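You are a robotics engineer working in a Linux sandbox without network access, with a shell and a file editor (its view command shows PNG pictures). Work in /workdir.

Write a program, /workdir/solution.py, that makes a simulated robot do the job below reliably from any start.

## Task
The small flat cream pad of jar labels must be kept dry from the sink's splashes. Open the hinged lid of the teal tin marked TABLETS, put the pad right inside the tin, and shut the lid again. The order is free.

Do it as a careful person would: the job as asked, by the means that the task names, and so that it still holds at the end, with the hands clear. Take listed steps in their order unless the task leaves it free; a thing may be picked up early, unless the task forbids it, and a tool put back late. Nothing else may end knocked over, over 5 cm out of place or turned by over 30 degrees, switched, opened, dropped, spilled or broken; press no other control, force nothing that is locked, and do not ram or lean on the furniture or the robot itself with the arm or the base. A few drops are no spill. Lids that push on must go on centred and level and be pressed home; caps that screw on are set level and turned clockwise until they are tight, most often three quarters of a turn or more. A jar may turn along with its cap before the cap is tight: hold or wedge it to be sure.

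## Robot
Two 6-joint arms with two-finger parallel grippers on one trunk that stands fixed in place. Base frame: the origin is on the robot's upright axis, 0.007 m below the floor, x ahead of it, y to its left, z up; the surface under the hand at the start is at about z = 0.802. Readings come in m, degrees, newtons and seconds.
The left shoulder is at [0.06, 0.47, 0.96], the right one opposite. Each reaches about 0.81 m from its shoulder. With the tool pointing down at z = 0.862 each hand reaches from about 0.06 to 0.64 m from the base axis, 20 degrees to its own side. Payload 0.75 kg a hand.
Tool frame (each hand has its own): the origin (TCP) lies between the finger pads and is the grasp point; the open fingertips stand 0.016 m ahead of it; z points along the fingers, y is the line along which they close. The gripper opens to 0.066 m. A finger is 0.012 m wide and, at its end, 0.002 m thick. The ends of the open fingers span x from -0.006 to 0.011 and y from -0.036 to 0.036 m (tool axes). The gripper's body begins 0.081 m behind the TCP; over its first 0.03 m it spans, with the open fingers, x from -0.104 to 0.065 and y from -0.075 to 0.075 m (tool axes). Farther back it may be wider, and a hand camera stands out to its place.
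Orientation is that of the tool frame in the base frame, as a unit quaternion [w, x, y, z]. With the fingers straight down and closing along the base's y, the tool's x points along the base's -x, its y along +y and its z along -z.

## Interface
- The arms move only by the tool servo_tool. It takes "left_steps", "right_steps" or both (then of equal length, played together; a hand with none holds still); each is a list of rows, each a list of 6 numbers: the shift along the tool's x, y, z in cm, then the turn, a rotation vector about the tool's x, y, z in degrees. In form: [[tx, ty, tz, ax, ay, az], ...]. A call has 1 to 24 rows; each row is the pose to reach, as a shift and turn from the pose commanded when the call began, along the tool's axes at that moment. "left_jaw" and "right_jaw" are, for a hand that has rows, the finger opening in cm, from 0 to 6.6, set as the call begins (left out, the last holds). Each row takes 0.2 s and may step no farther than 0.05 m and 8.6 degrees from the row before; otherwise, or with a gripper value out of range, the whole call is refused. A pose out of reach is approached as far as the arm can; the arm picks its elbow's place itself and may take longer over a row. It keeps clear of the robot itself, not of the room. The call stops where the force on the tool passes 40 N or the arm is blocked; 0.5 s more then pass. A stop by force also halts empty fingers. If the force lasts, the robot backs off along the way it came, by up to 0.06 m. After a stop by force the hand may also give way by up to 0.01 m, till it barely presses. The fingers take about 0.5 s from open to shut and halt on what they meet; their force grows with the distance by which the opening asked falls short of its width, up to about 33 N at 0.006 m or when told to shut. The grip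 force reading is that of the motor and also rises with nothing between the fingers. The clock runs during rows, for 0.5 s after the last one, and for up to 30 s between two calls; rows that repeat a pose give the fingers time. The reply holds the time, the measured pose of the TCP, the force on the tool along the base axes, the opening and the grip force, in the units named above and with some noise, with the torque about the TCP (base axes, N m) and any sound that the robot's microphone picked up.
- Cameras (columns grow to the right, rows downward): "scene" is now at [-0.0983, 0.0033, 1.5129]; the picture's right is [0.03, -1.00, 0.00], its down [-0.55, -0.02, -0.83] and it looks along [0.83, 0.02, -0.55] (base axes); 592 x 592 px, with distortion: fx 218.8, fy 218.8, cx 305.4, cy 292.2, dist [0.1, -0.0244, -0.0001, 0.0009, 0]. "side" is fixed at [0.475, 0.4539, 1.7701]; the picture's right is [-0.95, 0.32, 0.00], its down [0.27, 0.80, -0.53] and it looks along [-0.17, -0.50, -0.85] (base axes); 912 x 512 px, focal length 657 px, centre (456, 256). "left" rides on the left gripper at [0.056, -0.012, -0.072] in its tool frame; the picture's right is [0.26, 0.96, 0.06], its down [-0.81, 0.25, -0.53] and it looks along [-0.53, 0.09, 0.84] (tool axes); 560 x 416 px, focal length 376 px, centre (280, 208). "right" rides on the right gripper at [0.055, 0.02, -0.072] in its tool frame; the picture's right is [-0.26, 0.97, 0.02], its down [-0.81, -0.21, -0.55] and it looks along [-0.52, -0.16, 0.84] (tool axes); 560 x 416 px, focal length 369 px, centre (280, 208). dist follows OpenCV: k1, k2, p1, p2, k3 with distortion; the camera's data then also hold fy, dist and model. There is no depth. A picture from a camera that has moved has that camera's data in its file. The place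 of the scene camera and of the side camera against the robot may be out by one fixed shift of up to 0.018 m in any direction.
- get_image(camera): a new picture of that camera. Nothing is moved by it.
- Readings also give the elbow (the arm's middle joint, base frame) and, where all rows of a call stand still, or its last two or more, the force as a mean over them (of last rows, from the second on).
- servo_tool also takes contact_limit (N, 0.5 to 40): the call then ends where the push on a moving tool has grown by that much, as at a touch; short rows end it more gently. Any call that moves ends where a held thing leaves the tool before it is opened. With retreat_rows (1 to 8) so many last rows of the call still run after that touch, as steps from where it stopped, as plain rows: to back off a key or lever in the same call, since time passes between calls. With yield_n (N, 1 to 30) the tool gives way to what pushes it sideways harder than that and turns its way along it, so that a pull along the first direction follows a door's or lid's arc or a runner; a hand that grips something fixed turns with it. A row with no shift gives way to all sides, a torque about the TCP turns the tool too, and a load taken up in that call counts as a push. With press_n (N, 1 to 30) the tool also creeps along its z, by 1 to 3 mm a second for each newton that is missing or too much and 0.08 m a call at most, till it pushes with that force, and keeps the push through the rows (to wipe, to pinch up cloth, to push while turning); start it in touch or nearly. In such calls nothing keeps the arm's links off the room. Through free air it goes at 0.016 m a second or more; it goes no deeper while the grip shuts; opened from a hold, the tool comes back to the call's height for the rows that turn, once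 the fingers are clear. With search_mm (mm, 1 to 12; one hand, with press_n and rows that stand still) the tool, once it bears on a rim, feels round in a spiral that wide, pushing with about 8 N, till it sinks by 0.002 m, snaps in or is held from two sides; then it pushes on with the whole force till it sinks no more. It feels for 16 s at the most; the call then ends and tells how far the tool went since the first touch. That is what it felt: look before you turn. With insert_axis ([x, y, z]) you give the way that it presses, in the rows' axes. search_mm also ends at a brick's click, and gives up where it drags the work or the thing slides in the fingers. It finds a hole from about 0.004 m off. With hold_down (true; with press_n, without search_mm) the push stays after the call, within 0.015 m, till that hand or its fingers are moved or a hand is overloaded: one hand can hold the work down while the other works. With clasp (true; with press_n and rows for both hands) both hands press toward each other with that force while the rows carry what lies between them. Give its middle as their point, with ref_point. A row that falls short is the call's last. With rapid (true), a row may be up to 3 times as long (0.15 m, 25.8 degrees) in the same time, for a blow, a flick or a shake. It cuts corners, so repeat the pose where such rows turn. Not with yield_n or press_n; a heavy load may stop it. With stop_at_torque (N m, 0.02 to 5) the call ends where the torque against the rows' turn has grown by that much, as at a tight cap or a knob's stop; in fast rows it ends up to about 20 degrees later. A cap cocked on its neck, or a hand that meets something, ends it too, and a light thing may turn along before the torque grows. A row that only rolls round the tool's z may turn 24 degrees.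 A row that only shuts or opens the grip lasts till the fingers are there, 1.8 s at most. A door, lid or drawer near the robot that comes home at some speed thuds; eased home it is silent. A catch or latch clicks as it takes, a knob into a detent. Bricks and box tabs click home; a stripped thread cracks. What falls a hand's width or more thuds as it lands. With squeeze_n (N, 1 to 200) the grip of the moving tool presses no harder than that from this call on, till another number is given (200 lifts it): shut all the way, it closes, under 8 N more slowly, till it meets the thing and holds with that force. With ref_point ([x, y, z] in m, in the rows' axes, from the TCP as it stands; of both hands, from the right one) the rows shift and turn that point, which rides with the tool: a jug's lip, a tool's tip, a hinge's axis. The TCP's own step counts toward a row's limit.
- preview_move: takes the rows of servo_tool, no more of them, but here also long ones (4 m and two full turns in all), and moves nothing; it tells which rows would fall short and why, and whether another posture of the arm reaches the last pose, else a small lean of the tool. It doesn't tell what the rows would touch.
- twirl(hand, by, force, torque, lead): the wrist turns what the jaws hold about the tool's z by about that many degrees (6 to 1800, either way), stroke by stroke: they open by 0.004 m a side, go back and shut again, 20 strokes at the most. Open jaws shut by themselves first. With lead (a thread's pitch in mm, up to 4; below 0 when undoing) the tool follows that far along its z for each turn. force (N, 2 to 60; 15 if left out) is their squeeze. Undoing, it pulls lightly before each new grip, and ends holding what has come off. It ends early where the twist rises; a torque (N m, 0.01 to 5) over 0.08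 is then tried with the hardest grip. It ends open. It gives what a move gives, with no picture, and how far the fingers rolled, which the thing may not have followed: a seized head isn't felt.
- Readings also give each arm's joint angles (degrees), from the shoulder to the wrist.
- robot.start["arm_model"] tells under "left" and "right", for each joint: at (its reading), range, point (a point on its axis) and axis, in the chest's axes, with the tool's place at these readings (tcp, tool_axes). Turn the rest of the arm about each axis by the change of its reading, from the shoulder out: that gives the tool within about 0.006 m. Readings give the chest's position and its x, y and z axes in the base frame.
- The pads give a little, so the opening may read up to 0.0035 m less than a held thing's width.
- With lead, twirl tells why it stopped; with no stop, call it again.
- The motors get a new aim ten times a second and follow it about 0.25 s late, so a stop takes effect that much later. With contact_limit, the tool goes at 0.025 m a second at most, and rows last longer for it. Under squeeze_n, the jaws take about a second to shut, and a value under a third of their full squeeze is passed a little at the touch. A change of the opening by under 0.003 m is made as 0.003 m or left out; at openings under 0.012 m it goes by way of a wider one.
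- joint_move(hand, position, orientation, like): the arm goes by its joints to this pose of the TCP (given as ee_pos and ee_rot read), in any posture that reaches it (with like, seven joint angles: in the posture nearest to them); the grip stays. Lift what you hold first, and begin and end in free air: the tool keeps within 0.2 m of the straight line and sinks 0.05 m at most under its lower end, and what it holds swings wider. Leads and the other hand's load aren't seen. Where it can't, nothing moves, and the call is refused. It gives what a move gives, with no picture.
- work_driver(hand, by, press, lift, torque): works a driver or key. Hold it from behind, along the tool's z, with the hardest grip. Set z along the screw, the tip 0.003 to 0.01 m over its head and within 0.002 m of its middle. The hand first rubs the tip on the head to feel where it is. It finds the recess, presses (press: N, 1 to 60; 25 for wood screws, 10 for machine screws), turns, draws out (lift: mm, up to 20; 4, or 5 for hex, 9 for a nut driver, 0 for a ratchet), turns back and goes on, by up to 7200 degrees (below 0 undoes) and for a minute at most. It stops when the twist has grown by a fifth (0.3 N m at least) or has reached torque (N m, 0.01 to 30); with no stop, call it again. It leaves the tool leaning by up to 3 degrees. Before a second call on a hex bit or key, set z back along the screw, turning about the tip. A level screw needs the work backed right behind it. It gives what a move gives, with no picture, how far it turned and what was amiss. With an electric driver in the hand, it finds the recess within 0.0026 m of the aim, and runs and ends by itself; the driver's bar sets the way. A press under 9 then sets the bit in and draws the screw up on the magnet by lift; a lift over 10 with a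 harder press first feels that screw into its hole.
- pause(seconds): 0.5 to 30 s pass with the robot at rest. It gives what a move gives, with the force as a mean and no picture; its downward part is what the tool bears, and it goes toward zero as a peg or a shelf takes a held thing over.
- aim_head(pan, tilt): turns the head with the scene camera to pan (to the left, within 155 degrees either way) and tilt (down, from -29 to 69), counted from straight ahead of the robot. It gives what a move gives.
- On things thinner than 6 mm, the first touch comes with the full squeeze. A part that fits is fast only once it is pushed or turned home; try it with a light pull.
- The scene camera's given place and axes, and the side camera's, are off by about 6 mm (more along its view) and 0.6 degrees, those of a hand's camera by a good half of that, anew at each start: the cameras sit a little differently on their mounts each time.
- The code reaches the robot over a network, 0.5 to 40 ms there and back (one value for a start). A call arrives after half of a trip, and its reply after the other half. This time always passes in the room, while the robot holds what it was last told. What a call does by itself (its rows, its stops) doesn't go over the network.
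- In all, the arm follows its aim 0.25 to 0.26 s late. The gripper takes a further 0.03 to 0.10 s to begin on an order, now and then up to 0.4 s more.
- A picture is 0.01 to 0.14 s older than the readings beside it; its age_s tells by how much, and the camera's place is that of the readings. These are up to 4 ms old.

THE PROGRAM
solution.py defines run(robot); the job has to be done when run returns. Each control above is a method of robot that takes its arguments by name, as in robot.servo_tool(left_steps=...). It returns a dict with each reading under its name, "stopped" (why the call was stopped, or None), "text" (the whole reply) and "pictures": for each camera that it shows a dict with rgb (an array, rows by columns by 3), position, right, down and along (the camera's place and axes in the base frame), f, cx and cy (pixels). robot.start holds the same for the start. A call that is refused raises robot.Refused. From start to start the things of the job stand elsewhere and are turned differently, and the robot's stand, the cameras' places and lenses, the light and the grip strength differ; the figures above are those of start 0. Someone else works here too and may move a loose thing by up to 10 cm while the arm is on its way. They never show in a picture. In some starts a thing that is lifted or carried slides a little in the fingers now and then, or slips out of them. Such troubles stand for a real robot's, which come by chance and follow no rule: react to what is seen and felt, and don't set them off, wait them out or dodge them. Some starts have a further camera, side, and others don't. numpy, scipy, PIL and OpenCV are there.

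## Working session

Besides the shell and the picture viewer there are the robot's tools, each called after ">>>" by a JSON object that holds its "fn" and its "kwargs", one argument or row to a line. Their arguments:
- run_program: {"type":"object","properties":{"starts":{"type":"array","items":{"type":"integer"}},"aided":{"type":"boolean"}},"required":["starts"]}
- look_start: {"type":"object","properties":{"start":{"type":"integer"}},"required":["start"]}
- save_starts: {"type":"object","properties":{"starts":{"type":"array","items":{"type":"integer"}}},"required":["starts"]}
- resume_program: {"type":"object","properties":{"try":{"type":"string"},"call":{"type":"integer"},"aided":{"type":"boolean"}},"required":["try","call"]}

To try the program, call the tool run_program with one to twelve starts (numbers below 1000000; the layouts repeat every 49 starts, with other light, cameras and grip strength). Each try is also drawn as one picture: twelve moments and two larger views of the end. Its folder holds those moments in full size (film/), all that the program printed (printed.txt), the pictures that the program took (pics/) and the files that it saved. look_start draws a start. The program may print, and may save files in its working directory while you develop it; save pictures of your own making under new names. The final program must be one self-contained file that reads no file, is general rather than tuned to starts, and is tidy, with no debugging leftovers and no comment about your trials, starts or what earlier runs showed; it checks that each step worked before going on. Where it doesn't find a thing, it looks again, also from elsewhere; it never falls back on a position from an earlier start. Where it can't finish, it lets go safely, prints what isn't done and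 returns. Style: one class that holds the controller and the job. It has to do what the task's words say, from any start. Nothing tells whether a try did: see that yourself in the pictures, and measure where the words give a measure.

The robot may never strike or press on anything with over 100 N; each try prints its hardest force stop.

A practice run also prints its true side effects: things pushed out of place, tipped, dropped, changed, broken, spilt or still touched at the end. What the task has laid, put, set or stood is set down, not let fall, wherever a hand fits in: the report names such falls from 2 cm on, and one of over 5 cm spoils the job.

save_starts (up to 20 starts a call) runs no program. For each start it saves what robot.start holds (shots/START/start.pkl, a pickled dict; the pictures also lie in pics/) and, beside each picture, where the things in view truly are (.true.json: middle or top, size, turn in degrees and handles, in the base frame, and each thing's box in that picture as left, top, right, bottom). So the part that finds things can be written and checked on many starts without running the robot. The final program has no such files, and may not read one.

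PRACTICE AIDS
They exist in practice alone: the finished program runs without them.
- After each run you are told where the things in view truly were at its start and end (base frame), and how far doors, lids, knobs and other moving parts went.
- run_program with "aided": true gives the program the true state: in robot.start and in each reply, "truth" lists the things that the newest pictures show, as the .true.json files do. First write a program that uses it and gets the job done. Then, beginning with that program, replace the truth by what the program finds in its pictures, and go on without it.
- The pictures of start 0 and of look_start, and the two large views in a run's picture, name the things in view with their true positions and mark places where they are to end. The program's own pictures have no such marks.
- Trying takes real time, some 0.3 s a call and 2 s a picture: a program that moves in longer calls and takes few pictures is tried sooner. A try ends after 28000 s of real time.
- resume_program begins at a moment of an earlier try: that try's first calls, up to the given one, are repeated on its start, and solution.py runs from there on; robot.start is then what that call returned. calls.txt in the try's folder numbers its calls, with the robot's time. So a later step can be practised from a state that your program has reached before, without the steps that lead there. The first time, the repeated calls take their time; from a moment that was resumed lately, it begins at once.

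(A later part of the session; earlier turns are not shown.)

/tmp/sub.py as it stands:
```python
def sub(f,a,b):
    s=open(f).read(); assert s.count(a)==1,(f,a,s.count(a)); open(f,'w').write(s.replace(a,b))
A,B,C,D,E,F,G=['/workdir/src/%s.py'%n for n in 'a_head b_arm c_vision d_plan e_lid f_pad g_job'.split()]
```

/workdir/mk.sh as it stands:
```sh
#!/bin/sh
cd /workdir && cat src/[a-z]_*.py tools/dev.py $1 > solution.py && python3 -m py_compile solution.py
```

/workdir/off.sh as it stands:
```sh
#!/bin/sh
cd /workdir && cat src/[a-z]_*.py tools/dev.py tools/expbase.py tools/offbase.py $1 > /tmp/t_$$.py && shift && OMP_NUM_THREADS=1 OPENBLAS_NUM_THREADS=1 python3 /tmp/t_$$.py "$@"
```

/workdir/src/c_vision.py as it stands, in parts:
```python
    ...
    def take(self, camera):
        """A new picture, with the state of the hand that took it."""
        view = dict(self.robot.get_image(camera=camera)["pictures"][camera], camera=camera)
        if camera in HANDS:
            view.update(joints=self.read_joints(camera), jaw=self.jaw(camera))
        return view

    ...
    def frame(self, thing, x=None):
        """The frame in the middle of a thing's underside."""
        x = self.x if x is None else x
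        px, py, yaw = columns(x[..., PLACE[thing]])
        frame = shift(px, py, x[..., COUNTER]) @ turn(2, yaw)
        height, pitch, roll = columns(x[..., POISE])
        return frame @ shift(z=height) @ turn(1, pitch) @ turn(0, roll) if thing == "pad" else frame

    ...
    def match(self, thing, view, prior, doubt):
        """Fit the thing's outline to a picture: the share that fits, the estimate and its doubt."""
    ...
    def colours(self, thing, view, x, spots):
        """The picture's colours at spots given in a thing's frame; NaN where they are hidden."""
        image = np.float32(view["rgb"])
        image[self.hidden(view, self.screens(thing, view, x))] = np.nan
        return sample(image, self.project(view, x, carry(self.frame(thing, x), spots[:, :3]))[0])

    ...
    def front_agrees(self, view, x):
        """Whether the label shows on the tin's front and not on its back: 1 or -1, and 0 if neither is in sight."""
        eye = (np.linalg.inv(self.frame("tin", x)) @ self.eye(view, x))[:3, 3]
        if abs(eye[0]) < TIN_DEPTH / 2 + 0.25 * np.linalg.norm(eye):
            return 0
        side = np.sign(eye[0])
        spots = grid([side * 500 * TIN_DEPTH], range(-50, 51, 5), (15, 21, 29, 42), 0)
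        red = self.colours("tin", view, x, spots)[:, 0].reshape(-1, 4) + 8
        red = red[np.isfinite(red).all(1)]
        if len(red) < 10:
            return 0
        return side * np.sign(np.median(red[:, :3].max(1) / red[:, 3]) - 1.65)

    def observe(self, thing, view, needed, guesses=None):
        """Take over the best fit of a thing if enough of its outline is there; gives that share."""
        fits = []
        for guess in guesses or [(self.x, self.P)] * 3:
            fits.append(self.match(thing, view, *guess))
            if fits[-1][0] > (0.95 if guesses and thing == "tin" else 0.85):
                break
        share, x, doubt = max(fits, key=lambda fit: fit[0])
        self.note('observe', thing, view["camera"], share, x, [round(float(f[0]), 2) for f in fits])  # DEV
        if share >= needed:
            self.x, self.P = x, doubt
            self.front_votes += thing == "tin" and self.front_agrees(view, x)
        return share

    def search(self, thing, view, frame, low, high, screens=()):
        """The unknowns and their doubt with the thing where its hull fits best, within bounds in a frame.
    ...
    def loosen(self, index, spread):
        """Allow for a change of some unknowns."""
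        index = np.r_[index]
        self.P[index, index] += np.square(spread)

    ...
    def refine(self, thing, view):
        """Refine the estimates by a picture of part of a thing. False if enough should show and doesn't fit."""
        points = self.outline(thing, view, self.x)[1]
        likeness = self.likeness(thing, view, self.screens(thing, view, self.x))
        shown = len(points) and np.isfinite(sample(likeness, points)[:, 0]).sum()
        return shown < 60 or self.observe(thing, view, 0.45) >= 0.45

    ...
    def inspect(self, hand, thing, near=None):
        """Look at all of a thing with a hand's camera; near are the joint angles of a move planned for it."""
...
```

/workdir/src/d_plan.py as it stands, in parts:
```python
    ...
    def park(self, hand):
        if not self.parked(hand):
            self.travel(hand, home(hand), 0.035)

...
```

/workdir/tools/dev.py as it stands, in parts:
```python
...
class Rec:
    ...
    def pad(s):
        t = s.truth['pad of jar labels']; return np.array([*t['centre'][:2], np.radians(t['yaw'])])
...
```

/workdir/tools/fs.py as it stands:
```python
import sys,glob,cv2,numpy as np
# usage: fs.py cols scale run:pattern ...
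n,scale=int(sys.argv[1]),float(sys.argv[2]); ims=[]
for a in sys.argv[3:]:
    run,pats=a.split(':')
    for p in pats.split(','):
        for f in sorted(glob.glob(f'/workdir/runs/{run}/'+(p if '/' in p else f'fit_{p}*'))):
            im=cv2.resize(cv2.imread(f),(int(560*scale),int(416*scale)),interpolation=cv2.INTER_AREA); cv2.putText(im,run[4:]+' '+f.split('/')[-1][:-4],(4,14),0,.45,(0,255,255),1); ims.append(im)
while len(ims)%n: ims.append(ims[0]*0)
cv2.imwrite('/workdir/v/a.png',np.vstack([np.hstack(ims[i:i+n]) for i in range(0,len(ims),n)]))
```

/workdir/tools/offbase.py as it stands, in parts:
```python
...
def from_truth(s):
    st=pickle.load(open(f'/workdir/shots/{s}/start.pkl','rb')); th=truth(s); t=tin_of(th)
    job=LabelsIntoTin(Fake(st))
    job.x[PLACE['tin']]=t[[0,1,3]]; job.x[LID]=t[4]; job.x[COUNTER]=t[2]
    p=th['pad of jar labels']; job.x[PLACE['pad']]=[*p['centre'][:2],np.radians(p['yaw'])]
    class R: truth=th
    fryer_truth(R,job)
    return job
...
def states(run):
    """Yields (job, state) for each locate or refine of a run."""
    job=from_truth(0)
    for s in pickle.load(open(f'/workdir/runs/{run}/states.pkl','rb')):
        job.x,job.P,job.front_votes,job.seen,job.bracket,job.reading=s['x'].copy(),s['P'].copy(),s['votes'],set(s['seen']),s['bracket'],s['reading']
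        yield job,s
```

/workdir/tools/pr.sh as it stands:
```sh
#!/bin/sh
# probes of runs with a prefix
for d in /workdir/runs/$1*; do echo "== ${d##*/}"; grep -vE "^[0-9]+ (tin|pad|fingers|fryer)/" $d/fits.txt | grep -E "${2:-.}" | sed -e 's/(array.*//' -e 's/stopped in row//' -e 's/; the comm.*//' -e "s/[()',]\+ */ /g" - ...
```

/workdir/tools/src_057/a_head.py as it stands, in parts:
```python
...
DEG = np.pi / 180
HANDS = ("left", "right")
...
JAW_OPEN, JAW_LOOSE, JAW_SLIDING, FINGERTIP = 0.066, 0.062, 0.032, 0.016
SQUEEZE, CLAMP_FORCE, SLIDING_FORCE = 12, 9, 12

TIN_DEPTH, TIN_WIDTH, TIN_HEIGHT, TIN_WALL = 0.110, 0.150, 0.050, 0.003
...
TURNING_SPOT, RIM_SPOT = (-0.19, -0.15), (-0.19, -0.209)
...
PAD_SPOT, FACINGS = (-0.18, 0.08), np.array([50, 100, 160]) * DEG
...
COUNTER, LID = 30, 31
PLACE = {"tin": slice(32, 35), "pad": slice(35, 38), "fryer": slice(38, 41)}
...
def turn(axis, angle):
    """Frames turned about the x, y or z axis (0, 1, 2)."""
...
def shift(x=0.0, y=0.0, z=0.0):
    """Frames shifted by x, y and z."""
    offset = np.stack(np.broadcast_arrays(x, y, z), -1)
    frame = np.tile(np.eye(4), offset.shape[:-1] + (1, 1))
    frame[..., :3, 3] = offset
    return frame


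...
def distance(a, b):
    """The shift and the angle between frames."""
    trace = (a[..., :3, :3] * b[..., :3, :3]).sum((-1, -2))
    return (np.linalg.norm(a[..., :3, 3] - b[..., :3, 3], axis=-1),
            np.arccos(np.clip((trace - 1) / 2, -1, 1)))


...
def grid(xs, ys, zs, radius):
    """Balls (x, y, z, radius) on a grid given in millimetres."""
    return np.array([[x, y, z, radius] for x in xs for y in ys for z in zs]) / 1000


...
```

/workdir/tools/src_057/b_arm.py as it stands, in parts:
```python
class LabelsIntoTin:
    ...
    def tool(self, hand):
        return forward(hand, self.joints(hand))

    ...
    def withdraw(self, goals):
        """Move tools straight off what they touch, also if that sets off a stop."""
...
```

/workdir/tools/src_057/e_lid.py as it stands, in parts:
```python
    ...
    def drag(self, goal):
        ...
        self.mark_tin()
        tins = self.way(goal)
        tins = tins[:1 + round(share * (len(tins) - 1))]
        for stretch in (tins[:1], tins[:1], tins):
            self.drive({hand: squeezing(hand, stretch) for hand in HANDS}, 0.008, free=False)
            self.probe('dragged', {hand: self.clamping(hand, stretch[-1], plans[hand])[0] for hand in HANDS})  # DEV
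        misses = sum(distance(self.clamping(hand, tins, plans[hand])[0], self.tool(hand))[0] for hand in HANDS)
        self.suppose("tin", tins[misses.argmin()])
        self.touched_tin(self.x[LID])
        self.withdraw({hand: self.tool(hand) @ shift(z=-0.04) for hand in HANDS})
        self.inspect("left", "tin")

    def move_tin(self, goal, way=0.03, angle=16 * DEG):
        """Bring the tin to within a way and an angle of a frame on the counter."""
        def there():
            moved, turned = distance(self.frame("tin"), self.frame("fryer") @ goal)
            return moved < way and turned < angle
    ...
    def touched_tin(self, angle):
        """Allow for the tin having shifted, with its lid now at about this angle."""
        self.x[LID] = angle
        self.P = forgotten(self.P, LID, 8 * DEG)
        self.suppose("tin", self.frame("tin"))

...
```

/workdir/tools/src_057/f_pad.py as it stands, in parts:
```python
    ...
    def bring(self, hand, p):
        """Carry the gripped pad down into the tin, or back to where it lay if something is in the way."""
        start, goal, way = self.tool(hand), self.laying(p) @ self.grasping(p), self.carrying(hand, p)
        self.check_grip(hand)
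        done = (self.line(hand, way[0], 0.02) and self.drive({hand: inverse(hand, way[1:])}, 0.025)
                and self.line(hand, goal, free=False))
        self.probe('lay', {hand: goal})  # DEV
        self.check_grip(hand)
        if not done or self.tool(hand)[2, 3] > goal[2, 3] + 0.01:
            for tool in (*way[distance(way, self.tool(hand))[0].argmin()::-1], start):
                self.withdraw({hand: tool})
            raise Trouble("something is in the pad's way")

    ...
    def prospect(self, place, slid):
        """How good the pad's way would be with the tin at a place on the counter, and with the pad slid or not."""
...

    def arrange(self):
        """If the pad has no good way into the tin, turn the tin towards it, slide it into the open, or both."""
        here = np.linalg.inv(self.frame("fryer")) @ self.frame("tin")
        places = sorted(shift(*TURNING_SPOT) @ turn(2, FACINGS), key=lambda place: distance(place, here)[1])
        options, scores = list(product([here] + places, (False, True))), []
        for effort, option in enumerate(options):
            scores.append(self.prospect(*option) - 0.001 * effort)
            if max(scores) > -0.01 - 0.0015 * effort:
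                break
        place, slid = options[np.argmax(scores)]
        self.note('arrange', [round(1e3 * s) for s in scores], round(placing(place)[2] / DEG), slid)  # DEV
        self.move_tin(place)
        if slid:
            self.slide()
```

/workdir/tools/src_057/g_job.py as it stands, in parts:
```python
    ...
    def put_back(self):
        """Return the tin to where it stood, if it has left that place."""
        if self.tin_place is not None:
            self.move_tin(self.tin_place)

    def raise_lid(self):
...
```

```bash
cd /workdir && tools/pr.sh 058_start103 'TROUBLE|STOP|arrange|slid|put the|lay|down' | cut -c1-120; tools/pr.sh 058_start106 'TROUBLE|STOP|arrange|slid|put the|lay|down'; grep -E "fryer/|drag |TROUBLE|release" runs/058_start110/fits.txt | cut -c1-90; grep -E "dragged|swung|hold', 0.4" runs/058_start110/fits.txt | sed -e 's/ .*| tin/ /' | tr '\n' ';'
```

```text
== 058_start103
9 arrange [-27 -36 -20 -20 -23 -24 -29 -29] 50 False
44 put the pad into the tin left [-18 -136] 
50 TROUBLE the pad isn t where it was seen
58 arrange [-46 -18 -48 -20 -50 -22 -57] 39 True
58 slide the pad left [-1 -135] 
69 slid l 6 3 -0 F 8 -18 11 w 32.2 | tin [0.509 -0.108 0.944] 129.0 0 lid 95.6
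74 put the pad into the tin left [-19 -136] 
87 down l -0 0 1 F 1 -1 8 w 66.1 | tin [0.509 -0.108 0.944] 129.0 0 lid 95.6
92 lay l 0 -2 14 F 1 -18 14 w 54.2 | tin [0.509 -0.108 0.944] 129.0 0 lid 95.6
103 TROUBLE something is in the pad s way
111 arrange [-19 -18 -20 -22 -22 -21 -26] 40 True
111 slide the pad left [-1 -135] 
120 slid l 3 2 -1 F -2 21 11 w 31.5 | tin [0.509 -0.106 0.944] 130.0 0 lid 95.6
125 put the pad into the tin left [-17 -136] 
137 down l -0 -1 1 F 3 -3 8 w 66.1 | tin [0.509 -0.106 0.944] 130.0 0 lid 95.6
142 lay l 0 -3 11 F 0 -18 13 w 54.2 | tin [0.509 -0.106 0.944] 130.0 0 lid 95.6
153 TROUBLE something is in the pad s way
161 arrange [-17 -18 -19 -20 -22 -22] 40 False
161 put the pad into the tin left [-17 -136] 
172 down l -1 -1 1 F 2 -2 9 w 66.1 | tin [0.508 -0.105 0.944] 130.0 0 lid 95.6
177 lay l 0 -4 13 F 1 -12 13 w 54.2 | tin [0.508 -0.105 0.944] 130.0 0 lid 95.6
188 TROUBLE something is in the pad s way
196 arrange [-17 -18 -18 -20 -22 -23] 40 False
196 put the pad into the tin left [-18 -136] 
207 down l -1 -1 1 F 1 0 9 w 65.8 | tin [0.508 -0.104 0.944] 131.0 0 lid 95.6
212 lay l -2 -4 11 F 1 -6 10 w 54.2 | tin [0.508 -0.104 0.944] 131.0 0 lid 95.6
223 TROUBLE something is in the pad s way
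231 arrange [-17 -21 -19 -20 -22 -21] 40 False
231 put the pad into the tin left [-18 -136] 
244 down l 1 -0 1 F 3 -3 8 w 66.1 | tin [0.508 -0.104 0.944] 131.0 0 lid 95.6
249 lay l -1 -3 9 F -1 -15 13 w 54.2 | tin [0.508 -0.104 0.944] 131.0 0 lid 96.6
== 058_start106
131 STOP 5 left hand : the held thing left the tool
160 arrange [-64 -64 -19 -13] 50 True
181 slide the pad left [-1 -135] 
190 slid l 4 3 -1 F 7 -23 9 w 32.4 | tin [0.463 -0.139 0.94] 129.0 0 lid 5.4
225 put the pad into the tin left [-17 -68] 
236 down l -0 -1 1 F 4 -5 9 w 65.5 | tin [0.482 -0.143 0.94] 116.0 0 lid 97.3
241 lay l -0 -3 12 F 1 -4 11 w 54.0 | tin [0.482 -0.143 0.94] 116.0 0 lid 97.3
252 TROUBLE something is in the pad s way
260 arrange [-18 -19 -11] 50 False
303 put the pad into the tin left [-13 -72] 
315 down l -0 -0 1 F 4 -2 8 w 65.9 | tin [0.473 -0.114 0.94] 130.0 0 lid 99.1
320 lay l 1 -2 -1 F 1 -6 6 w 54.4 | tin [0.473 -0.114 0.94] 130.0 0 lid 99.1
4 fryer/scene [0.74, 0.74] at 0.629 0.156 -1 z0 0.908 lid 0.0 S2
8 release the catch left [-2, -140] (array([ 0.4   , -0.0854,  0.1316,  0.0048, -0.0001]),
49 drag -2 0.43 {'left': array([ 0.  ,  0.27, -1.  ,  0.7 ,  1.  ,  0.  ]), 'right': array
70 drag -1 0.6 {'left': array([ 3.  ,  0.35, -1.6 ,  0.9 , -1.  ,  0.  ]), 'right': array(
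92 drag -1 1.0 {'left': array([ 2.  ,  0.35, -1.6 ,  0.9 , -1.  ,  0.  ]), 'right': array(
111 release the catch right [-140, -3] (array([ 0.6176,  0.0869,  0.4274,  0.0089, -0.0001
151 drag -2 0.41 {'left': array([ 2.  ,  0.35, -1.6 ,  0.9 , -1.  ,  0.  ]), 'right': arra
171 drag -2 0.67 {'left': array([ 3.  ,  0.35, -1.3 ,  0.7 , -1.  ,  0.  ]), 'right': arra
193 drag 0 1.0 {'left': array([ 0.  ,  0.27, -1.9 ,  1.1 ,  1.  ,  0.  ]), 'right': array(
235 TROUBLE the pad isn't where it was seen
238 fryer/scene [0.72, 0.72, 0.72] at 0.634 0.167 -1 z0 0.904 lid 99.4 S0
238 fryer/scene [0.74, 0.74] at 0.633 0.164 -1 z0 0.904 lid 99.4 S3
278 drag 0 1.0 {'left': array([ 0.  ,  0.35, -1.9 ,  1.1 ,  1.  ,  0.  ]), 'right': array(
24  [0.463, 0.057, 0.928] -176.0 0 lid -0.0;63  [0.46, 0.063, 0.928] -178.0 0 lid 0.0;65  [0.46, 0.063, 0.928] -178.0 0 lid 0.0;67  [0.453, 0.009, 0.928] -117.0 0 lid 0.0;85  [0.449, 0.012, 0.928] -119.0 0 lid 0.0;87  [0.449, 0.012, 0.928] -118.0 0 lid 0.0;89  [0.439, 0.001, 0.928] -36.0 0 lid 0.0;104  [0.436, 0.0, 0.928] -37.0 0 lid 0.0;106  [0.435, -0.001, 0.928] -37.0 0 lid 0.0;108  [0.445, -0.037, 0.928] 0.0 0 lid 0.0;128  [0.445, -0.037, 0.928] 0.0 0 lid 0.0;164  [0.445, -0.037, 0.928] 0.0 0 lid 7.2;166  [0.445, -0.037, 0.928] 0.0 0 lid 7.2;168  [0.452, 0.033, 0.928] -49.0 0 lid 6.6;186  [0.451, 0.032, 0.928] -48.0 0 lid 5.0;188  [0.451, 0.032, 0.928] -49.0 0 lid 4.9;190  [0.446, 0.018, 0.928] -151.0 0 lid 2.6;207  [0.443, 0.02, 0.928] -150.0 0 lid 2.6;209  [0.443, 0.02, 0.928] -150.0 0 lid 2.6;211  [0.43, 0.049, 0.928] 167.0 0 lid 2.6;226  [0.43, 0.049, 0.928] 167.0 0 lid 98.1;275  [0.43, 0.049, 0.928] 167.0 0 lid 2.5;292  [0.429, 0.047, 0.928] 168.0 0 lid 2.6;294  [0.429, 0.047, 0.928] 167.0 0 lid 2.6;296  [0.419, 0.05, 0.928] -179.0 0 lid 2.6;
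```

```bash
cd /workdir && grep -E "tin/" runs/058_start110/fits.txt | sed -E 's/\[[^]]*\]//; s/ z0.*//; s/tin\///; s/ at//' | tr '\n' ';'; grep -E "^(29[246]|211) " runs/058_start110/fits.txt; grep -E "put the" runs/058_start10[36]/fits.txt | cut -d: -f2 | cut -c28-
```

```text
4 scene  0.454 0.037 93;6 left  0.453 0.041 93;8 left  0.454 0.040 93;11 right  0.459 0.045 94;15 left  0.459 0.045 94;17 left  0.459 0.046 94;18 right  0.462 0.048 94;31 left  0.459 0.056 93;49 left  0.459 0.059 93;53 left  0.458 0.060 92;56 right  0.456 0.058 92;56 right  0.456 0.059 92;58 left  0.456 0.059 92;60 right  0.456 0.059 92;70 left  0.446 0.011 151;70 left  0.446 0.010 151;73 left  0.446 0.010 151;76 right  0.444 0.009 151;76 right  0.445 0.010 151;78 left  0.444 0.009 151;82 right  0.444 0.010 151;92 left  0.439 0.004 -127;94 left  0.438 0.003 -127;97 right  0.431 -0.002 -128;97 right  0.432 -0.002 -128;99 left  0.431 -0.002 -128;101 right  0.431 -0.003 -128;111 left  0.439 -0.040 -90;111 left  0.439 -0.039 -90;115 left  0.440 -0.039 -90;118 right  0.440 -0.040 -90;120 right  0.440 -0.040 -90;121 left  0.440 -0.040 -90;135 right  0.440 -0.040 -90;151 right  0.439 -0.040 -89;154 right  0.439 -0.040 -89;154 right  0.440 -0.040 -90;157 left  0.439 -0.040 -89;157 left  0.439 -0.040 -89;159 left  0.440 -0.040 -90;161 right  0.440 -0.041 -89;171 left  0.442 0.025 -139;173 left  0.442 0.025 -139;177 right  0.447 0.027 -138;179 left  0.447 0.028 -138;182 right  0.447 0.027 -138;193 left  0.439 0.016 122;195 left  0.439 0.016 122;195 left  0.438 0.015 122;198 right  0.438 0.016 122;198 right  0.438 0.016 122;200 left  0.439 0.016 122;202 right  0.440 0.016 122;214 left  0.445 0.051 80;214 left  0.444 0.049 80;216 left  0.445 0.051 80;220 left  0.443 0.053 79;222 left  0.442 0.054 79;229 left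  0.442 0.055 79;231 left  0.440 0.055 78;231 left  0.422 -0.026 77;233 left  0.440 0.055 79;238 scene  0.428 0.045 77;240 left  0.427 0.045 77;242 left  0.427 0.045 77;244 left  0.427 0.045 77;244 left  0.401 -0.067 76;246 left  0.428 0.044 76;263 left  0.427 0.045 77;265 left  0.426 0.046 76;267 left  0.426 0.045 76;269 left  0.426 0.046 76;278 left  0.426 0.045 76;278 left  0.424 0.043 76;282 left  0.426 0.045 76;282 left  0.426 0.045 76;285 right  0.425 0.043 76;285 right  0.425 0.044 76;287 left  0.424 0.044 76;289 right  0.425 0.044 76;299 left  0.439 0.051 94;299 left  0.437 0.051 94;301 left  0.437 0.051 94;306 left  0.430 0.054 93;315 left  0.429 0.055 93;211 dragged  l 1,-7,4 F 16,6,-0 w 66.0 r 5,8,-1 F -7,22,-1 w 66.0 | tin [0.43, 0.049, 0.928] 167.0 0 lid 2.6
292 dragged  l -0,2,1 F 5,2,5 w 66.0 r -2,0,2 F -12,1,4 w 66.0 | tin [0.429, 0.047, 0.928] 168.0 0 lid 2.6
294 dragged  l -0,1,-1 F 11,3,4 w 66.0 r -2,-1,-0 F -22,5,2 w 66.0 | tin [0.429, 0.047, 0.928] 167.0 0 lid 2.6
296 dragged  l -0,-1,1 F 9,18,1 w 66.0 r -1,1,1 F -21,8,-0 w 66.0 | tin [0.419, 0.05, 0.928] -179.0 0 lid 2.6
 left [-18, -136] (array([ 0.5543, -0.8797,  0.0087, -0.0055,  0.0197,  1.6632, -0.014 ,  0.3344,  0.986 ]),)
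 left [-19, -136] (array([ 0.7287, -0.9164,  0.0185, -0.0059,  0.0171,  1.6752, -0.0384,  0.3491,  0.461 ]),)
n left [-17, -136] (array([ 0.4132, -0.7658,  0.0174, -0.0007,  0.018 ,  1.7203,  0.1021,  0.2503, -0.421 ]),)
n left [-17, -136] (array([ 0.6558, -0.8177,  0.0058, -0.0048,  0.0216,  1.6989,  0.119 ,  0.3458,  0.7996]),)
n left [-18, -136] (array([ 0.6814, -0.8774,  0.018 ,  0.0025,  0.0178,  1.687 , -0.0308,  0.2276, -0.3736]),)
n left [-18, -136] (array([ 0.1841, -0.7955,  0.0148,  0.0003,  0.0135,  1.6806,  0.1031,  0.2186,  0.2797]),)
n left [-17, -68] (array([ 0.8616, -0.8607,  0.0104, -0.0029,  0.0172,  1.6752,  0.1192,  0.2562,  0.6505]),)
n left [-13, -72] (array([ 0.8841, -0.9226,  0.0064, -0.0058,  0.0173,  1.3401, -0.0987, -0.0284,  1.    ]),)
```

```bash
cd /workdir && python3 tools/fs.py 3 .7 058_start110:287,289,299; cat tools/lg.py | head -20; python3 - <<'E'
import pickle,numpy as np
L=pickle.load(open('/workdir/runs/058_start110/log.pkl','rb'))
for i in list(range(205,213))+list(range(290,298)):
    r=L[i]
    if 'left_ee_pos' in r: print(i,len(r['_call'][1].get('left_steps',[])),r['time_s'],r['left_ee_pos'],r['right_ee_pos'],r['left_force'],r['right_force'])
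E
```

```text
import sys,pickle,numpy as np
L=pickle.load(open(f'/workdir/runs/{sys.argv[1]}/log.pkl','rb')); h=sys.argv[2]
for i in range(int(sys.argv[3]),min(len(L),int(sys.argv[4])+1)):
    r=L[i]; n,k=r['_call']
    if h+'_ee_pos' in r: print(i,n[:5],len(k.get(h+'_steps',[])),{a:b for a,b in k.items() if 'steps' not in a},r['time_s'],r[h+'_ee_pos'],r[h+'_force'],r[h+'_gripper_width'],r[h+'_grasp_force'],r['stopped'] or '')
    else: print(i,n)
205 0 279.3 [0.3709, 0.0501, 0.9787] [0.4417, -0.0467, 0.9839] [-10.5, 9.5, 1.3] [14.6, 9.2, -2.3]
206 3 280.4 [0.373, 0.0498, 0.9769] [0.4412, -0.047, 0.9793] [-5.6, 13.0, 2.3] [10.2, -6.3, 7.3]
208 1 281.3 [0.3751, 0.051, 0.9757] [0.4411, -0.0473, 0.9794] [-18.4, 16.8, 0.3] [18.9, 0.9, -3.6]
210 15 284.9 [0.4185, 0.1073, 0.9802] [0.4204, 0.002, 0.9794] [-13.5, 10.6, -0.3] [-14.8, -17.9, -0.6]
212 6 286.7 [0.4309, 0.1411, 0.9999] [0.4114, -0.027, 1.0048] [-0.3, -1.4, -8.5] [11.7, 13.4, -2.2]
290 0 454.9 [0.3854, 0.1173, 0.9793] [0.3707, 0.0002, 0.9834] [2.1, 1.0, 6.0] [-9.8, -11.3, 1.0]
291 2 455.9 [0.3835, 0.1135, 0.9775] [0.3689, 0.0035, 0.9816] [-0.5, 5.3, 4.6] [-4.2, -11.1, 4.5]
293 1 456.7 [0.3844, 0.1132, 0.9762] [0.3698, 0.0037, 0.9788] [-0.5, 11.0, 4.0] [-9.8, -19.9, 2.5]
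295 16 460.5 [0.4062, 0.1064, 0.9779] [0.4237, -0.0054, 0.9802] [-15.6, 13.0, 0.6] [-13.1, -18.6, -0.2]
297 6 462.3 [0.4183, 0.1399, 0.9961] [0.4246, -0.0396, 0.9996] [2.7, -2.6, -7.2] [13.7, 11.9, -3.4]
```

View /workdir/v/a.png

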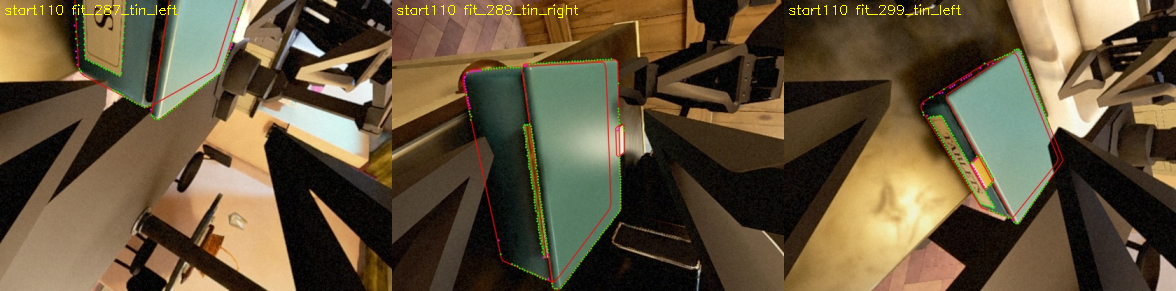

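```bash
cd /workdir && cat > tools/slips.py <<'E'
import sys,glob,re,numpy as np
for d in sorted(sum([glob.glob(f'/workdir/runs/{p}*') for p in sys.argv[1:]],[])):
    L=open(d+'/fits.txt').read().split('\n'); out=[]
    for i,l in enumerate(L[:-1]):
        if ' drag ' in l: plan=re.findall(r'array\(\[([^]]*)',l)
        if ' dragged ' in l and 'tin/' in L[i+1]:
            m=re.search(r'rel \[([^]]*)',L[i+1]); r=np.array(m[1].split(),float) if m else np.full(3,99)
            e=np.hypot(*r[:2]); out.append('%.0f'%e+(' (%s)'%' | '.join(','.join('%g'%float(v) for v in p.split(',')[:5]) for p in plan) if e>16 else ''))
    if out: print(d[14:],*out)
E
python3 tools/slips.py 057 058
```

```text
057_start14 8 34 (2,0.27,-1.6,0.9,-1 | 2,0.27,-1.3,0.7,-1) 23 (2,0.27,-0.7,0.7,-1 | 2,0.27,-1.6,1.1,1) 16 (1,0.27,-1.6,1.1,1 | 1,0.27,-1.3,0.9,1) 13 6
057_start2 5 4 28 (2,0.35,-1.6,0.7,1 | 2,0.35,-1.6,0.9,1) 16 20 (1,0.27,-1.3,0.7,-1 | 1,0.27,-1.6,0.9,1) 49 (2,0.27,-1.9,0.9,-1 | 2,0.27,-1.6,0.9,1)
057_start42 14 13 22 (2,0.27,-1.3,0.9,-1 | 2,0.27,-1.3,0.7,-1) 11 10 2
057_start9 2 17 (0,0.35,-1,0.7,-1 | 0,0.35,-1.6,0.9,1) 25 (3,0.35,-1.3,0.7,1 | 3,0.35,-1.6,0.9,1) 2 29 (2,0.35,-1.6,0.9,-1 | 2,0.35,-1.6,0.7,1) 17 (3,0.35,-1.3,0.7,-1 | 3,0.35,-1.6,0.9,1) 7
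058_start101 23 (3,0.35,-1.3,0.9,-1 | 3,0.35,-1.6,0.9,1) 4 19 (2,0.35,-1.6,0.9,-1 | 2,0.35,-1.6,0.9,1) 38 (2,0.35,-1.3,0.9,1 | 2,0.35,-1.6,0.9,1)
058_start102 13 12 4 36 (2,0.35,-1.6,0.9,-1 | 2,0.35,-1.6,0.7,1) 1 3 12 14 1 10
058_start103 34 (1,0.27,-1.3,1.1,-1 | 1,0.27,-1.3,0.7,1) 6
058_start104 9 4 30 (2,0.27,-1.3,0.7,-1 | 2,0.27,-1.6,1.1,1) 4
058_start105 26 (2,0.27,-1.3,0.9,-1 | 2,0.27,-1,0.7,1) 50 (3,0.35,-1,0.7,-1 | 3,0.35,-1.3,0.7,-1) 10 12 6
058_start106 27 (2,0.35,-0.7,1.1,1 | 2,0.35,-1.3,0.9,1) 21 (2,0.35,-0.7,1.1,1 | 2,0.35,-1.9,0.7,1) 16 19 (1,0.35,-1.3,0.9,1 | 1,0.35,-1.3,0.9,1) 15 23 (1,0.27,-1,0.9,1 | 1,0.27,-1.3,0.9,1)
058_start108 19 (0,0.35,-0.7,0.7,-1 | 0,0.35,-1.6,0.9,1) 11 45 (2,0.35,-1.6,0.9,-1 | 2,0.35,-1.6,0.7,1) 27 (3,0.35,-1.9,0.9,-1 | 3,0.35,-1.6,0.9,1) 18 (0,0.35,-0.7,0.7,-1 | 0,0.35,-1.6,0.9,1) 9
058_start109 12 6 30 (2,0.27,-1.6,0.9,-1 | 2,0.27,-1.6,0.7,1) 30 (3,0.35,-1.6,0.9,-1 | 3,0.35,-1.6,0.7,1)
058_start110 32 (0,0.27,-1,0.7,1 | 0,0.27,-1.6,1.1,1) 13 4 27 (2,0.35,-1.6,0.9,-1 | 2,0.35,-1.3,0.7,-1) 11 13 39 (0,0.35,-1.9,1.1,1 | 0,0.35,-1.6,1.1,1)
058_start160 29 (0,0.27,-1.3,0.9,-1 | 0,0.27,-1.6,0.9,1) 25 (1,0.27,-1,0.7,-1 | 1,0.27,-1.3,0.9,1) 14 32 (2,0.35,-1.6,1.1,-1 | 2,0.35,-1.6,0.7,1) 8
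058_start99 25 (1,0.35,-1.3,0.9,1 | 1,0.35,-1.6,0.9,1) 7 41 (2,0.27,-0.7,0.9,-1 | 2,0.27,-1.6,0.7,1) 36 (1,0.27,-1.3,0.9,-1 | 1,0.27,-1.6,0.9,1)
```

```bash
cd /workdir && for s in 102 105 160 108; do echo == $s; grep -B5 -A0 TROUBLE runs/058_start$s/fits.txt | cut -c1-135;  grep -A5 TROUBLE runs/058_start$s/fits.txt | grep tin/scene | tail -1; done; grep STOP runs/058_start10[12]/fits.txt | cut -c1-150
```

```text
== 102
57 tin/left [0.64, 0.56, 0.85] at 0.496 -0.030 165 z0 0.911 lid -0.3 rel [-26.   5.   6.] S24
59 tin/left [0.95] at 0.495 -0.029 165 z0 0.911 lid -0.2 rel [-0.  1. -0.] S1
59 drag -2 0.78 {'left': array([ 3.  ,  0.35, -1.  ,  0.7 ,  1.  ,  0.  ]), 'right': array([ 3.  ,  0.35, -1.6 ,  1.1 ,  1.  ,  0.  ])}
61 tin/left [0.45, 0.45, 0.45] at 0.495 -0.029 165 z0 0.910 lid -0.2 rel [-0.  1. -0.] S0
61 tin/left [0.29, 0.64, 0.45] at 0.494 -0.029 -15 z0 0.910 lid 0.2 rel [-263.   82.    0.] S0
61 TROUBLE the tin isn't where it was seen
64 tin/scene [0.78, 0.81] at 0.475 -0.032 -15 z0 0.912 lid 4.6 S0
== 105
31 drag 0 1.0 {'left': array([ 3.  ,  0.35, -1.  ,  0.7 ,  1.  ,  0.  ]), 'right': array([ 3.  ,  0.35, -1.3 ,  0.7 , -1.  ,  0.  ])}
34 tin/left [0.69, 0.7, 0.7] at 0.439 -0.028 -139 z0 0.908 lid 10.2 rel [-0. -2.  2.] S4
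34 tin/left [0.26, 0.39] at 0.424 -0.066 137 z0 0.908 lid -9.9 rel [185.  -4.  -0.] S5
38 tin/right [0.38, 0.38, 0.41] at 0.443 -0.026 -139 z0 0.909 lid 10.2 rel [ 9. -4.  7.] S4
38 tin/right [0.41, 0.44] at 0.436 -0.015 -140 z0 0.908 lid 3.7 rel [ 8. 13.  5.] S3
38 TROUBLE the tin isn't where it was seen
44 tin/scene [0.87] at 0.438 -0.030 -139 z0 0.908 lid 10.2 S1
== 160
70 tin/left [0.18, 0.2, 0.45] at 0.436 -0.003 48 z0 0.907 lid -3.1 rel [28. -7. 11.] S26
70 tin/left [0.42, 0.42] at 0.418 0.017 51 z0 0.907 lid 8.8 rel [  2. -28.   0.] S1
70 drag -1 0.59 {'left': array([ 1.  ,  0.35, -1.3 ,  0.7 ,  1.  ,  0.  ]), 'right': array([ 1.  ,  0.35, -1.3 ,  0.7 , -1.  ,  0.  ])}
73 tin/left [0.37, 0.37, 0.36] at 0.436 -0.005 49 z0 0.907 lid -2.7 rel [ 3. -4.  1.] S4
73 tin/left [0.73, 0.74] at 0.407 0.023 48 z0 0.906 lid 1.6 rel [ -7. -39.  -8.] S13
73 TROUBLE the tin isn't where it was seen
78 tin/scene [0.92] at 0.418 0.031 50 z0 0.907 lid 1.6 S9
== 108
163 tin/left [0.43, 0.73, 0.35] at 0.405 0.024 -140 z0 0.908 lid 12.2 rel [-34.  29.  -1.] S43
163 tin/left [0.76, 0.77] at 0.405 0.025 -139 z0 0.908 lid 11.9 rel [-0.  1.  0.] S1
163 drag 0 0.53 {'left': array([ 3.  ,  0.35, -1.3 ,  0.7 ,  1.  ,  0.  ]), 'right': array([ 3.  ,  0.35, -1.6 ,  0.9 ,  1.  ,  0.  ])}
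166 tin/left [0.73, 0.73, 0.73] at 0.405 0.023 -138 z0 0.908 lid 12.3 rel [-2.  0.  2.] S3
166 tin/left [0.26, 0.75] at 0.405 0.022 -138 z0 0.908 lid 12.1 rel [-1.  0. -0.] S2
166 TROUBLE the left arm found no free way
171 tin/scene [0.82, 0.81, 0.82] at 0.411 0.026 -138 z0 0.908 lid 12.0 S3
runs/058_start101/fits.txt:63 STOP stopped in row 7 (left hand): the held thing left the tool; the comman [-0.5, 0.7, -0.9] [-0.9, 0.2, -1.1]
runs/058_start101/fits.txt:128 STOP stopped in row 17 (left hand): the force on the tool passed its limit  [5.8, -5.8, 0.8] [19.9, 7.1, -2.0]
runs/058_start102/fits.txt:82 STOP stopped in row 4 (left hand): the force on the tool passed its limit a [-6.6, 7.5, -2.7] [-3.6, -1.1, -2.9]
runs/058_start102/fits.txt:168 STOP stopped in row 3 (left hand): the held thing left the tool; the comman [3.7, -4.5, 3.4] [-0.9, -1.3, -1.1]
```

```bash
cd /workdir && python3 tools/fs.py 3 .7 058_start102:006,059,061,064_tin 058_start105:038 058_start160:070; awk '$1<=125' runs/058_start102/fits.txt | grep -E "tin/|STOP|drag |release"  | sed -E 's/\[[^]]*\]//; s/ z0.*//; s/tin\///; s/ at [-0-9.]* [-0-9.]*//; s/[{(].*//' | tr '\n' ';'; python3 - <<'E'
import pickle
print([(s['n'],int(s['votes'])) for s in pickle.load(open('/workdir/runs/058_start102/states.pkl','rb')) if s['thing']=='tin' and s['n']<130])
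E
```

```text
4 scene  -13;6 right  -10;6 right  171;8 right  170;11 release the catch left  ;14 right  169;14 right  169;17 left  168;19 left  167;36 left  167;57 left  165;59 left  165;59 drag -2 0.78 ;61 left  165;61 left  -15;64 scene  -16;64 scene  -15;66 left  -15;66 left  165;68 drag -1 0.67 ;70 left  164;73 right  165;75 left  165;80 right  164;82 STOP stopped in row 4 ;91 left  -128;91 left  168;93 left  168;93 drag 0 0.6 ;95 left  168;95 left  168;98 right  168;100 left  168;102 right  168;113 left  -128;113 drag -2 1.0 ;115 left  -128;118 right  -129;120 left  -129;123 right  -129;[(4, 0), (6, 1), (8, 1), (11, 1), (14, 1), (17, 1), (19, 0), (20, 1), (36, 1), (57, 2), (59, 1), (61, 0), (64, 0), (66, 1), (68, 1), (70, 1), (73, 0), (75, 1), (80, 1), (91, 1), (93, 2), (95, 3), (98, 4), (100, 4), (102, 4), (113, 4), (115, 4), (118, 4), (120, 5), (123, 5)]
```

View /workdir/v/a.png

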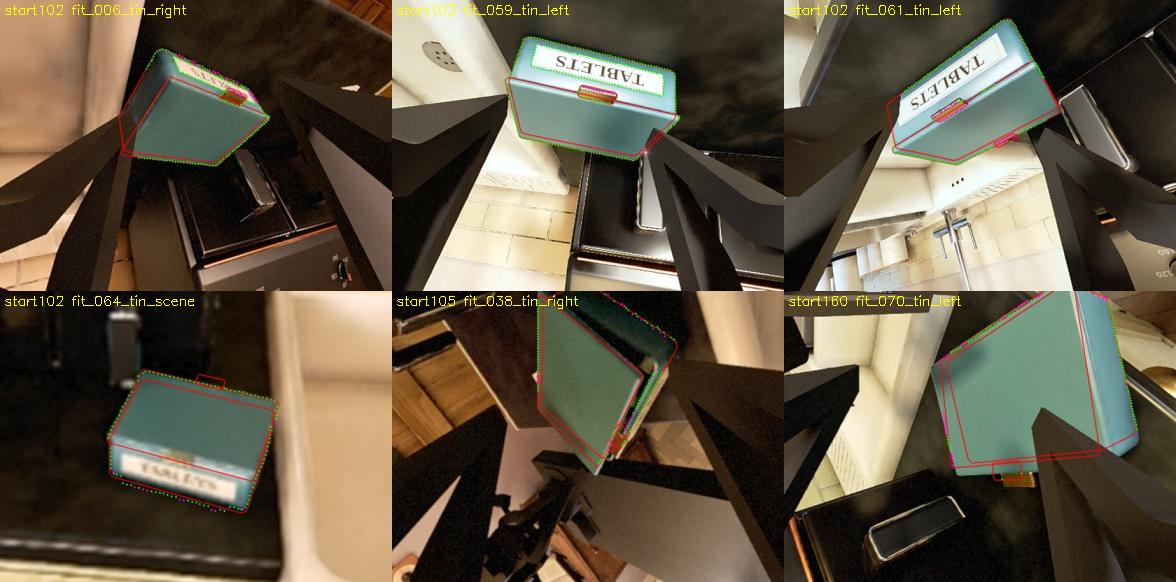

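```bash
cd /workdir && cat > /tmp/fa.py <<'E'
out=[]
for run in sys.argv[2:]:
    S=list(pickle.load(open(f'/workdir/runs/{run}/states.pkl','rb'))); job=from_truth(0)
    for s,nx in zip(S,S[1:]):
        if s['thing']!='tin': continue
        job.x,job.P,job.front_votes,job.bracket,job.reading=s['x'].copy(),s['P'].copy(),5,s['bracket'],s['reading']; v=s['view']
        if 'tin' not in s['seen']: job.x,job.P=nx['x'].copy(),nx['P'].copy()
        share,x,_=job.match('tin',v,job.x,job.P)
        if share<.55: continue
        ok=np.sign(np.cos(x[PLACE['tin']][2]-np.radians(s['truth']['tablets tin']['yaw']-90)))
        eye=(np.linalg.inv(job.frame('tin',x))@job.eye(v,x))[:3,3]
        if abs(eye[0])<TIN_DEPTH/2+.25*np.linalg.norm(eye): continue
        side=np.sign(eye[0]); c=job.colours('tin',v,x,grid([side*55],range(-50,51,2),(15,21,29,42),0)).reshape(-1,4,3)
        c=c[np.isfinite(c).all((1,2))]
        if len(c)>=24: out.append((run,s['n'],v['camera'],side*ok,c))
pickle.dump(out,open(sys.argv[1],'wb'))
E
(./off.sh /tmp/fa.py /tmp/fa1.pkl $(ls runs | grep -E '^05[78]' | head -9) > /tmp/o1.txt 2>&1 &); ./off.sh /tmp/fa.py /tmp/fa2.pkl $(ls runs | grep -E '^05[78]' | tail -9); sleep 20; cat /tmp/o1.txt
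cat > /tmp/fb.py <<'E'
import pickle,numpy as np
D=pickle.load(open('/tmp/fa1.pkl','rb'))+pickle.load(open('/tmp/fa2.pkl','rb'))
def feats(c):
    r,g,b=np.moveaxis(c+8,-1,0); q=r/g
    return [np.median(r[:,:3].max(1)/r[:,3]), np.median(q[:,:3].max(1)/q[:,3]), np.median(q[:,:3].max(1)), np.mean(np.abs(np.diff(np.log(r[:,1])))), np.median(r[:,:3].max(1)), np.mean(r[:,:3].max(1)/r[:,:3].min(1))]
np.set_printoptions(precision=2,suppress=True,linewidth=150)
for cam in (True,False):
  for side in (1,-1):
    F=np.array([feats(d[4]) for d in D if d[3]==side and (d[2]=='scene')==cam]); print('scene' if cam else 'hand',side,len(F))
    if len(F): print(np.percentile(F,[0,2,10,50] if side>0 else [100,98,90,50],axis=0))
E
python3 /tmp/fb.py
```

```text
scene 1 15
[[  1.43   1.2    1.1    0.05  97.97   1.12]
 [  1.44   1.21   1.11   0.05  98.41   1.14]
 [  1.87   1.35   1.13   0.06  99.57   1.18]
 [  3.06   1.72   1.29   0.09 189.13   1.31]]
scene -1 14
[[ 0.88  0.95  0.77  0.04 52.22  1.53]
 [ 0.86  0.94  0.77  0.04 51.42  1.51]
 [ 0.8   0.93  0.76  0.03 48.91  1.47]
 [ 0.73  0.79  0.64  0.02 40.45  1.23]]
hand 1 149
[[  1.06   0.97   0.96   0.14  39.75   1.18]
 [  1.3    1.12   0.97   0.16  59.14   1.25]
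 [  1.78   1.35   1.01   0.21  94.77   1.4 ]
 [  3.42   1.82   1.29   0.48 158.64   1.93]]
hand -1 135
[[  2.13   1.26   0.99   0.2  142.73   1.98]
 [  1.52   1.14   0.96   0.16 109.03   1.79]
 [  1.36   1.04   0.86   0.12  86.82   1.62]
 [  1.05   0.92   0.62   0.05  34.22   1.36]]
```

```bash
cd /workdir && cat >> /tmp/fb.py <<'E'
print()
for w in ([0,0,1,0,0,0],[0,0,1,1,0,0],[.15,0,1,1,0,0],[0,0,1,0,.002,0],[.1,0,1,0,.002,0],[0,0,1,1,.002,0],[.1,0,1,1,.002,0]):
    a,b=(np.sort([np.dot(feats(d[4]),w) for d in D if d[3]==s]) for s in (1,-1)); print(w,a[:4],b[-4:])
E
python3 /tmp/fb.py | tail -7
```

```text
[0, 0, 1, 0, 0, 0] [0.96 0.97 0.97 0.97] [0.95 0.97 0.98 0.99]
[0, 0, 1, 1, 0, 0] [1.18 1.18 1.18 1.19] [1.06 1.06 1.07 1.11]
[0.15, 0, 1, 1, 0, 0] [1.42 1.44 1.44 1.45] [1.2  1.2  1.2  1.28]
[0, 0, 1, 0, 0.002, 0] [1.42 1.44 1.46 1.46] [0.98 1.   1.   1.02]
[0.1, 0, 1, 0, 0.002, 0] [1.59 1.6  1.61 1.63] [1.03 1.1  1.11 1.13]
[0, 0, 1, 1, 0.002, 0] [1.59 1.63 1.63 1.63] [1.08 1.09 1.1  1.14]
[0.1, 0, 1, 1, 0.002, 0] [1.83 1.85 1.86 1.87] [1.17 1.17 1.18 1.25]
```

```bash
cd /workdir && python3 - <<'E'
exec(open('/tmp/sub.py').read())
s=open(C).read(); a=s.index("        spots = grid([side * 500"); b=s.index("    def observe(")
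s=s[:a]+'''        spots = grid([side * 500 * TIN_DEPTH], range(-50, 51, 4), (15, 21, 29), 0)
        red, green, _ = self.colours("tin", view, x, spots).T + 8
        cream = (red / green + red / 500).reshape(-1, 3).max(1)
        return side * np.sign(np.nanmedian(cream) - 1.2) if np.isfinite(cream).sum() >= 12 else 0

'''+s[b:]
s+='''
    def overlook(self):
        """Refine the tin's place with the head's camera, which doesn't drift as the arms' joints do."""
        for hand in HANDS:
            self.park(hand)
        self.loosen(PLACE["tin"], [0.008, 0.008, 0])
        self.refine("tin", self.take("scene"))
'''
open(C,'w').write(s)
sub(E,'''        self.touched_tin(self.x[LID])
        self.withdraw({hand: self.tool(hand) @ shift(z=-0.04) for hand in HANDS})
        self.inspect("left", "tin")

    def move_tin(self, goal, way=0.03, angle=16 * DEG):''','''        self.touched_tin(self.x[LID])
        self.loosen(PLACE["tin"], [0.016, 0.012, 0])
        self.withdraw({hand: self.tool(hand) @ shift(z=-0.04) for hand in HANDS})
        self.inspect("left", "tin")
        if share > 0.8:
            self.overlook()

    def move_tin(self, goal, way=0.027, angle=16 * DEG):''')
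sub(G,'''        if self.tin_place is not None:
            self.move_tin''','''        if self.tin_place is not None:
            self.overlook()
            self.move_tin''')
sub(A,"= 12, 9, 12","= 12, 14, 12")
E
cat > /tmp/p.py <<'E'
for a in sys.argv[1:]:
  run,n=a.split(':')
  for job,s in states(run):
    if s['n']>=int(n): break
  job.joints=home; print(run,job.x[30:])
  for y in (-.15,-.08,-.02):
    print(y,[[round(1e3*job.prospect(shift(-.19,y)@turn(2,f),sl)) for sl in (0,1)] for f in FACINGS],flush=True)
E
(./off.sh /tmp/p.py 058_start106:162 > /tmp/o1.txt 2>&1 &); ./off.sh /tmp/p.py 058_start103:10; sleep 5; cat /tmp/o1.txt; echo 'print(from_truth(5).x[30:],from_truth(8).x[30:])' > /tmp/q.py; ./off.sh /tmp/q.py
```

```text
058_start103 [ 0.9186  0.2517  0.4957 -0.1565  0.0296  0.4978  0.1851  1.9417  0.7001  0.0332  0.0096  0.      0.     -0.    ]
-0.15 [[-19, -18], [-18, -19], [-22, -22]]
-0.08 [[-5, -5], [-4, -4], [-4, -4]]
-0.02 [[-4, -5], [-3, -3], [-3, -3]]
058_start106 [ 0.9161  0.1379  0.5017 -0.0539 -0.5709  0.517   0.1212  1.2896  0.6725  0.0308 -0.0264 -0.      0.      0.0001]
-0.15 [[-16, -9], [-19, -12], [-24, -22]]
-0.08 [[-7, -5], [-7, -3], [-8, -3]]
[ 0.919   0.2461  0.49   -0.15    0.0175  0.5     0.191  -1.2043  0.68    0.0825  0.      0.      0.      0.    ] [ 0.915  -0.      0.516  -0.066  -0.6283  0.524   0.116  -1.85    0.68    0.0825  0.      0.      0.      0.    ]
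```

```bash
cd /workdir && python3 - <<'E'
exec(open('/tmp/sub.py').read())
sub(F,'''    def arrange(self):''','''    def working_spot(self):
        """Where on the counter the tin is nearest to the middle between the arms and still clear of the pad."""
        spots = shift(TURNING_SPOT[0], np.linspace(TURNING_SPOT[1], -0.07, 9))
        tins = self.frame("fryer") @ spots
        usable = (tins[:, 1, 3] < 0.02) & (distance(tins, self.frame("pad"))[0] > 0.16)
        return spots[usable[1:].cumprod().sum()]

    def arrange(self):''')
sub(F,"sorted(shift(*TURNING_SPOT) @ turn","sorted(self.working_spot() @ turn")
sub(F,'''        if not done or self.tool(hand)[2, 3] > goal[2, 3] + 0.01:''','''        if not done or distance(self.tool(hand), goal)[0] > 0.016:''')
E
./mk.sh
```

```text
(no output)
```

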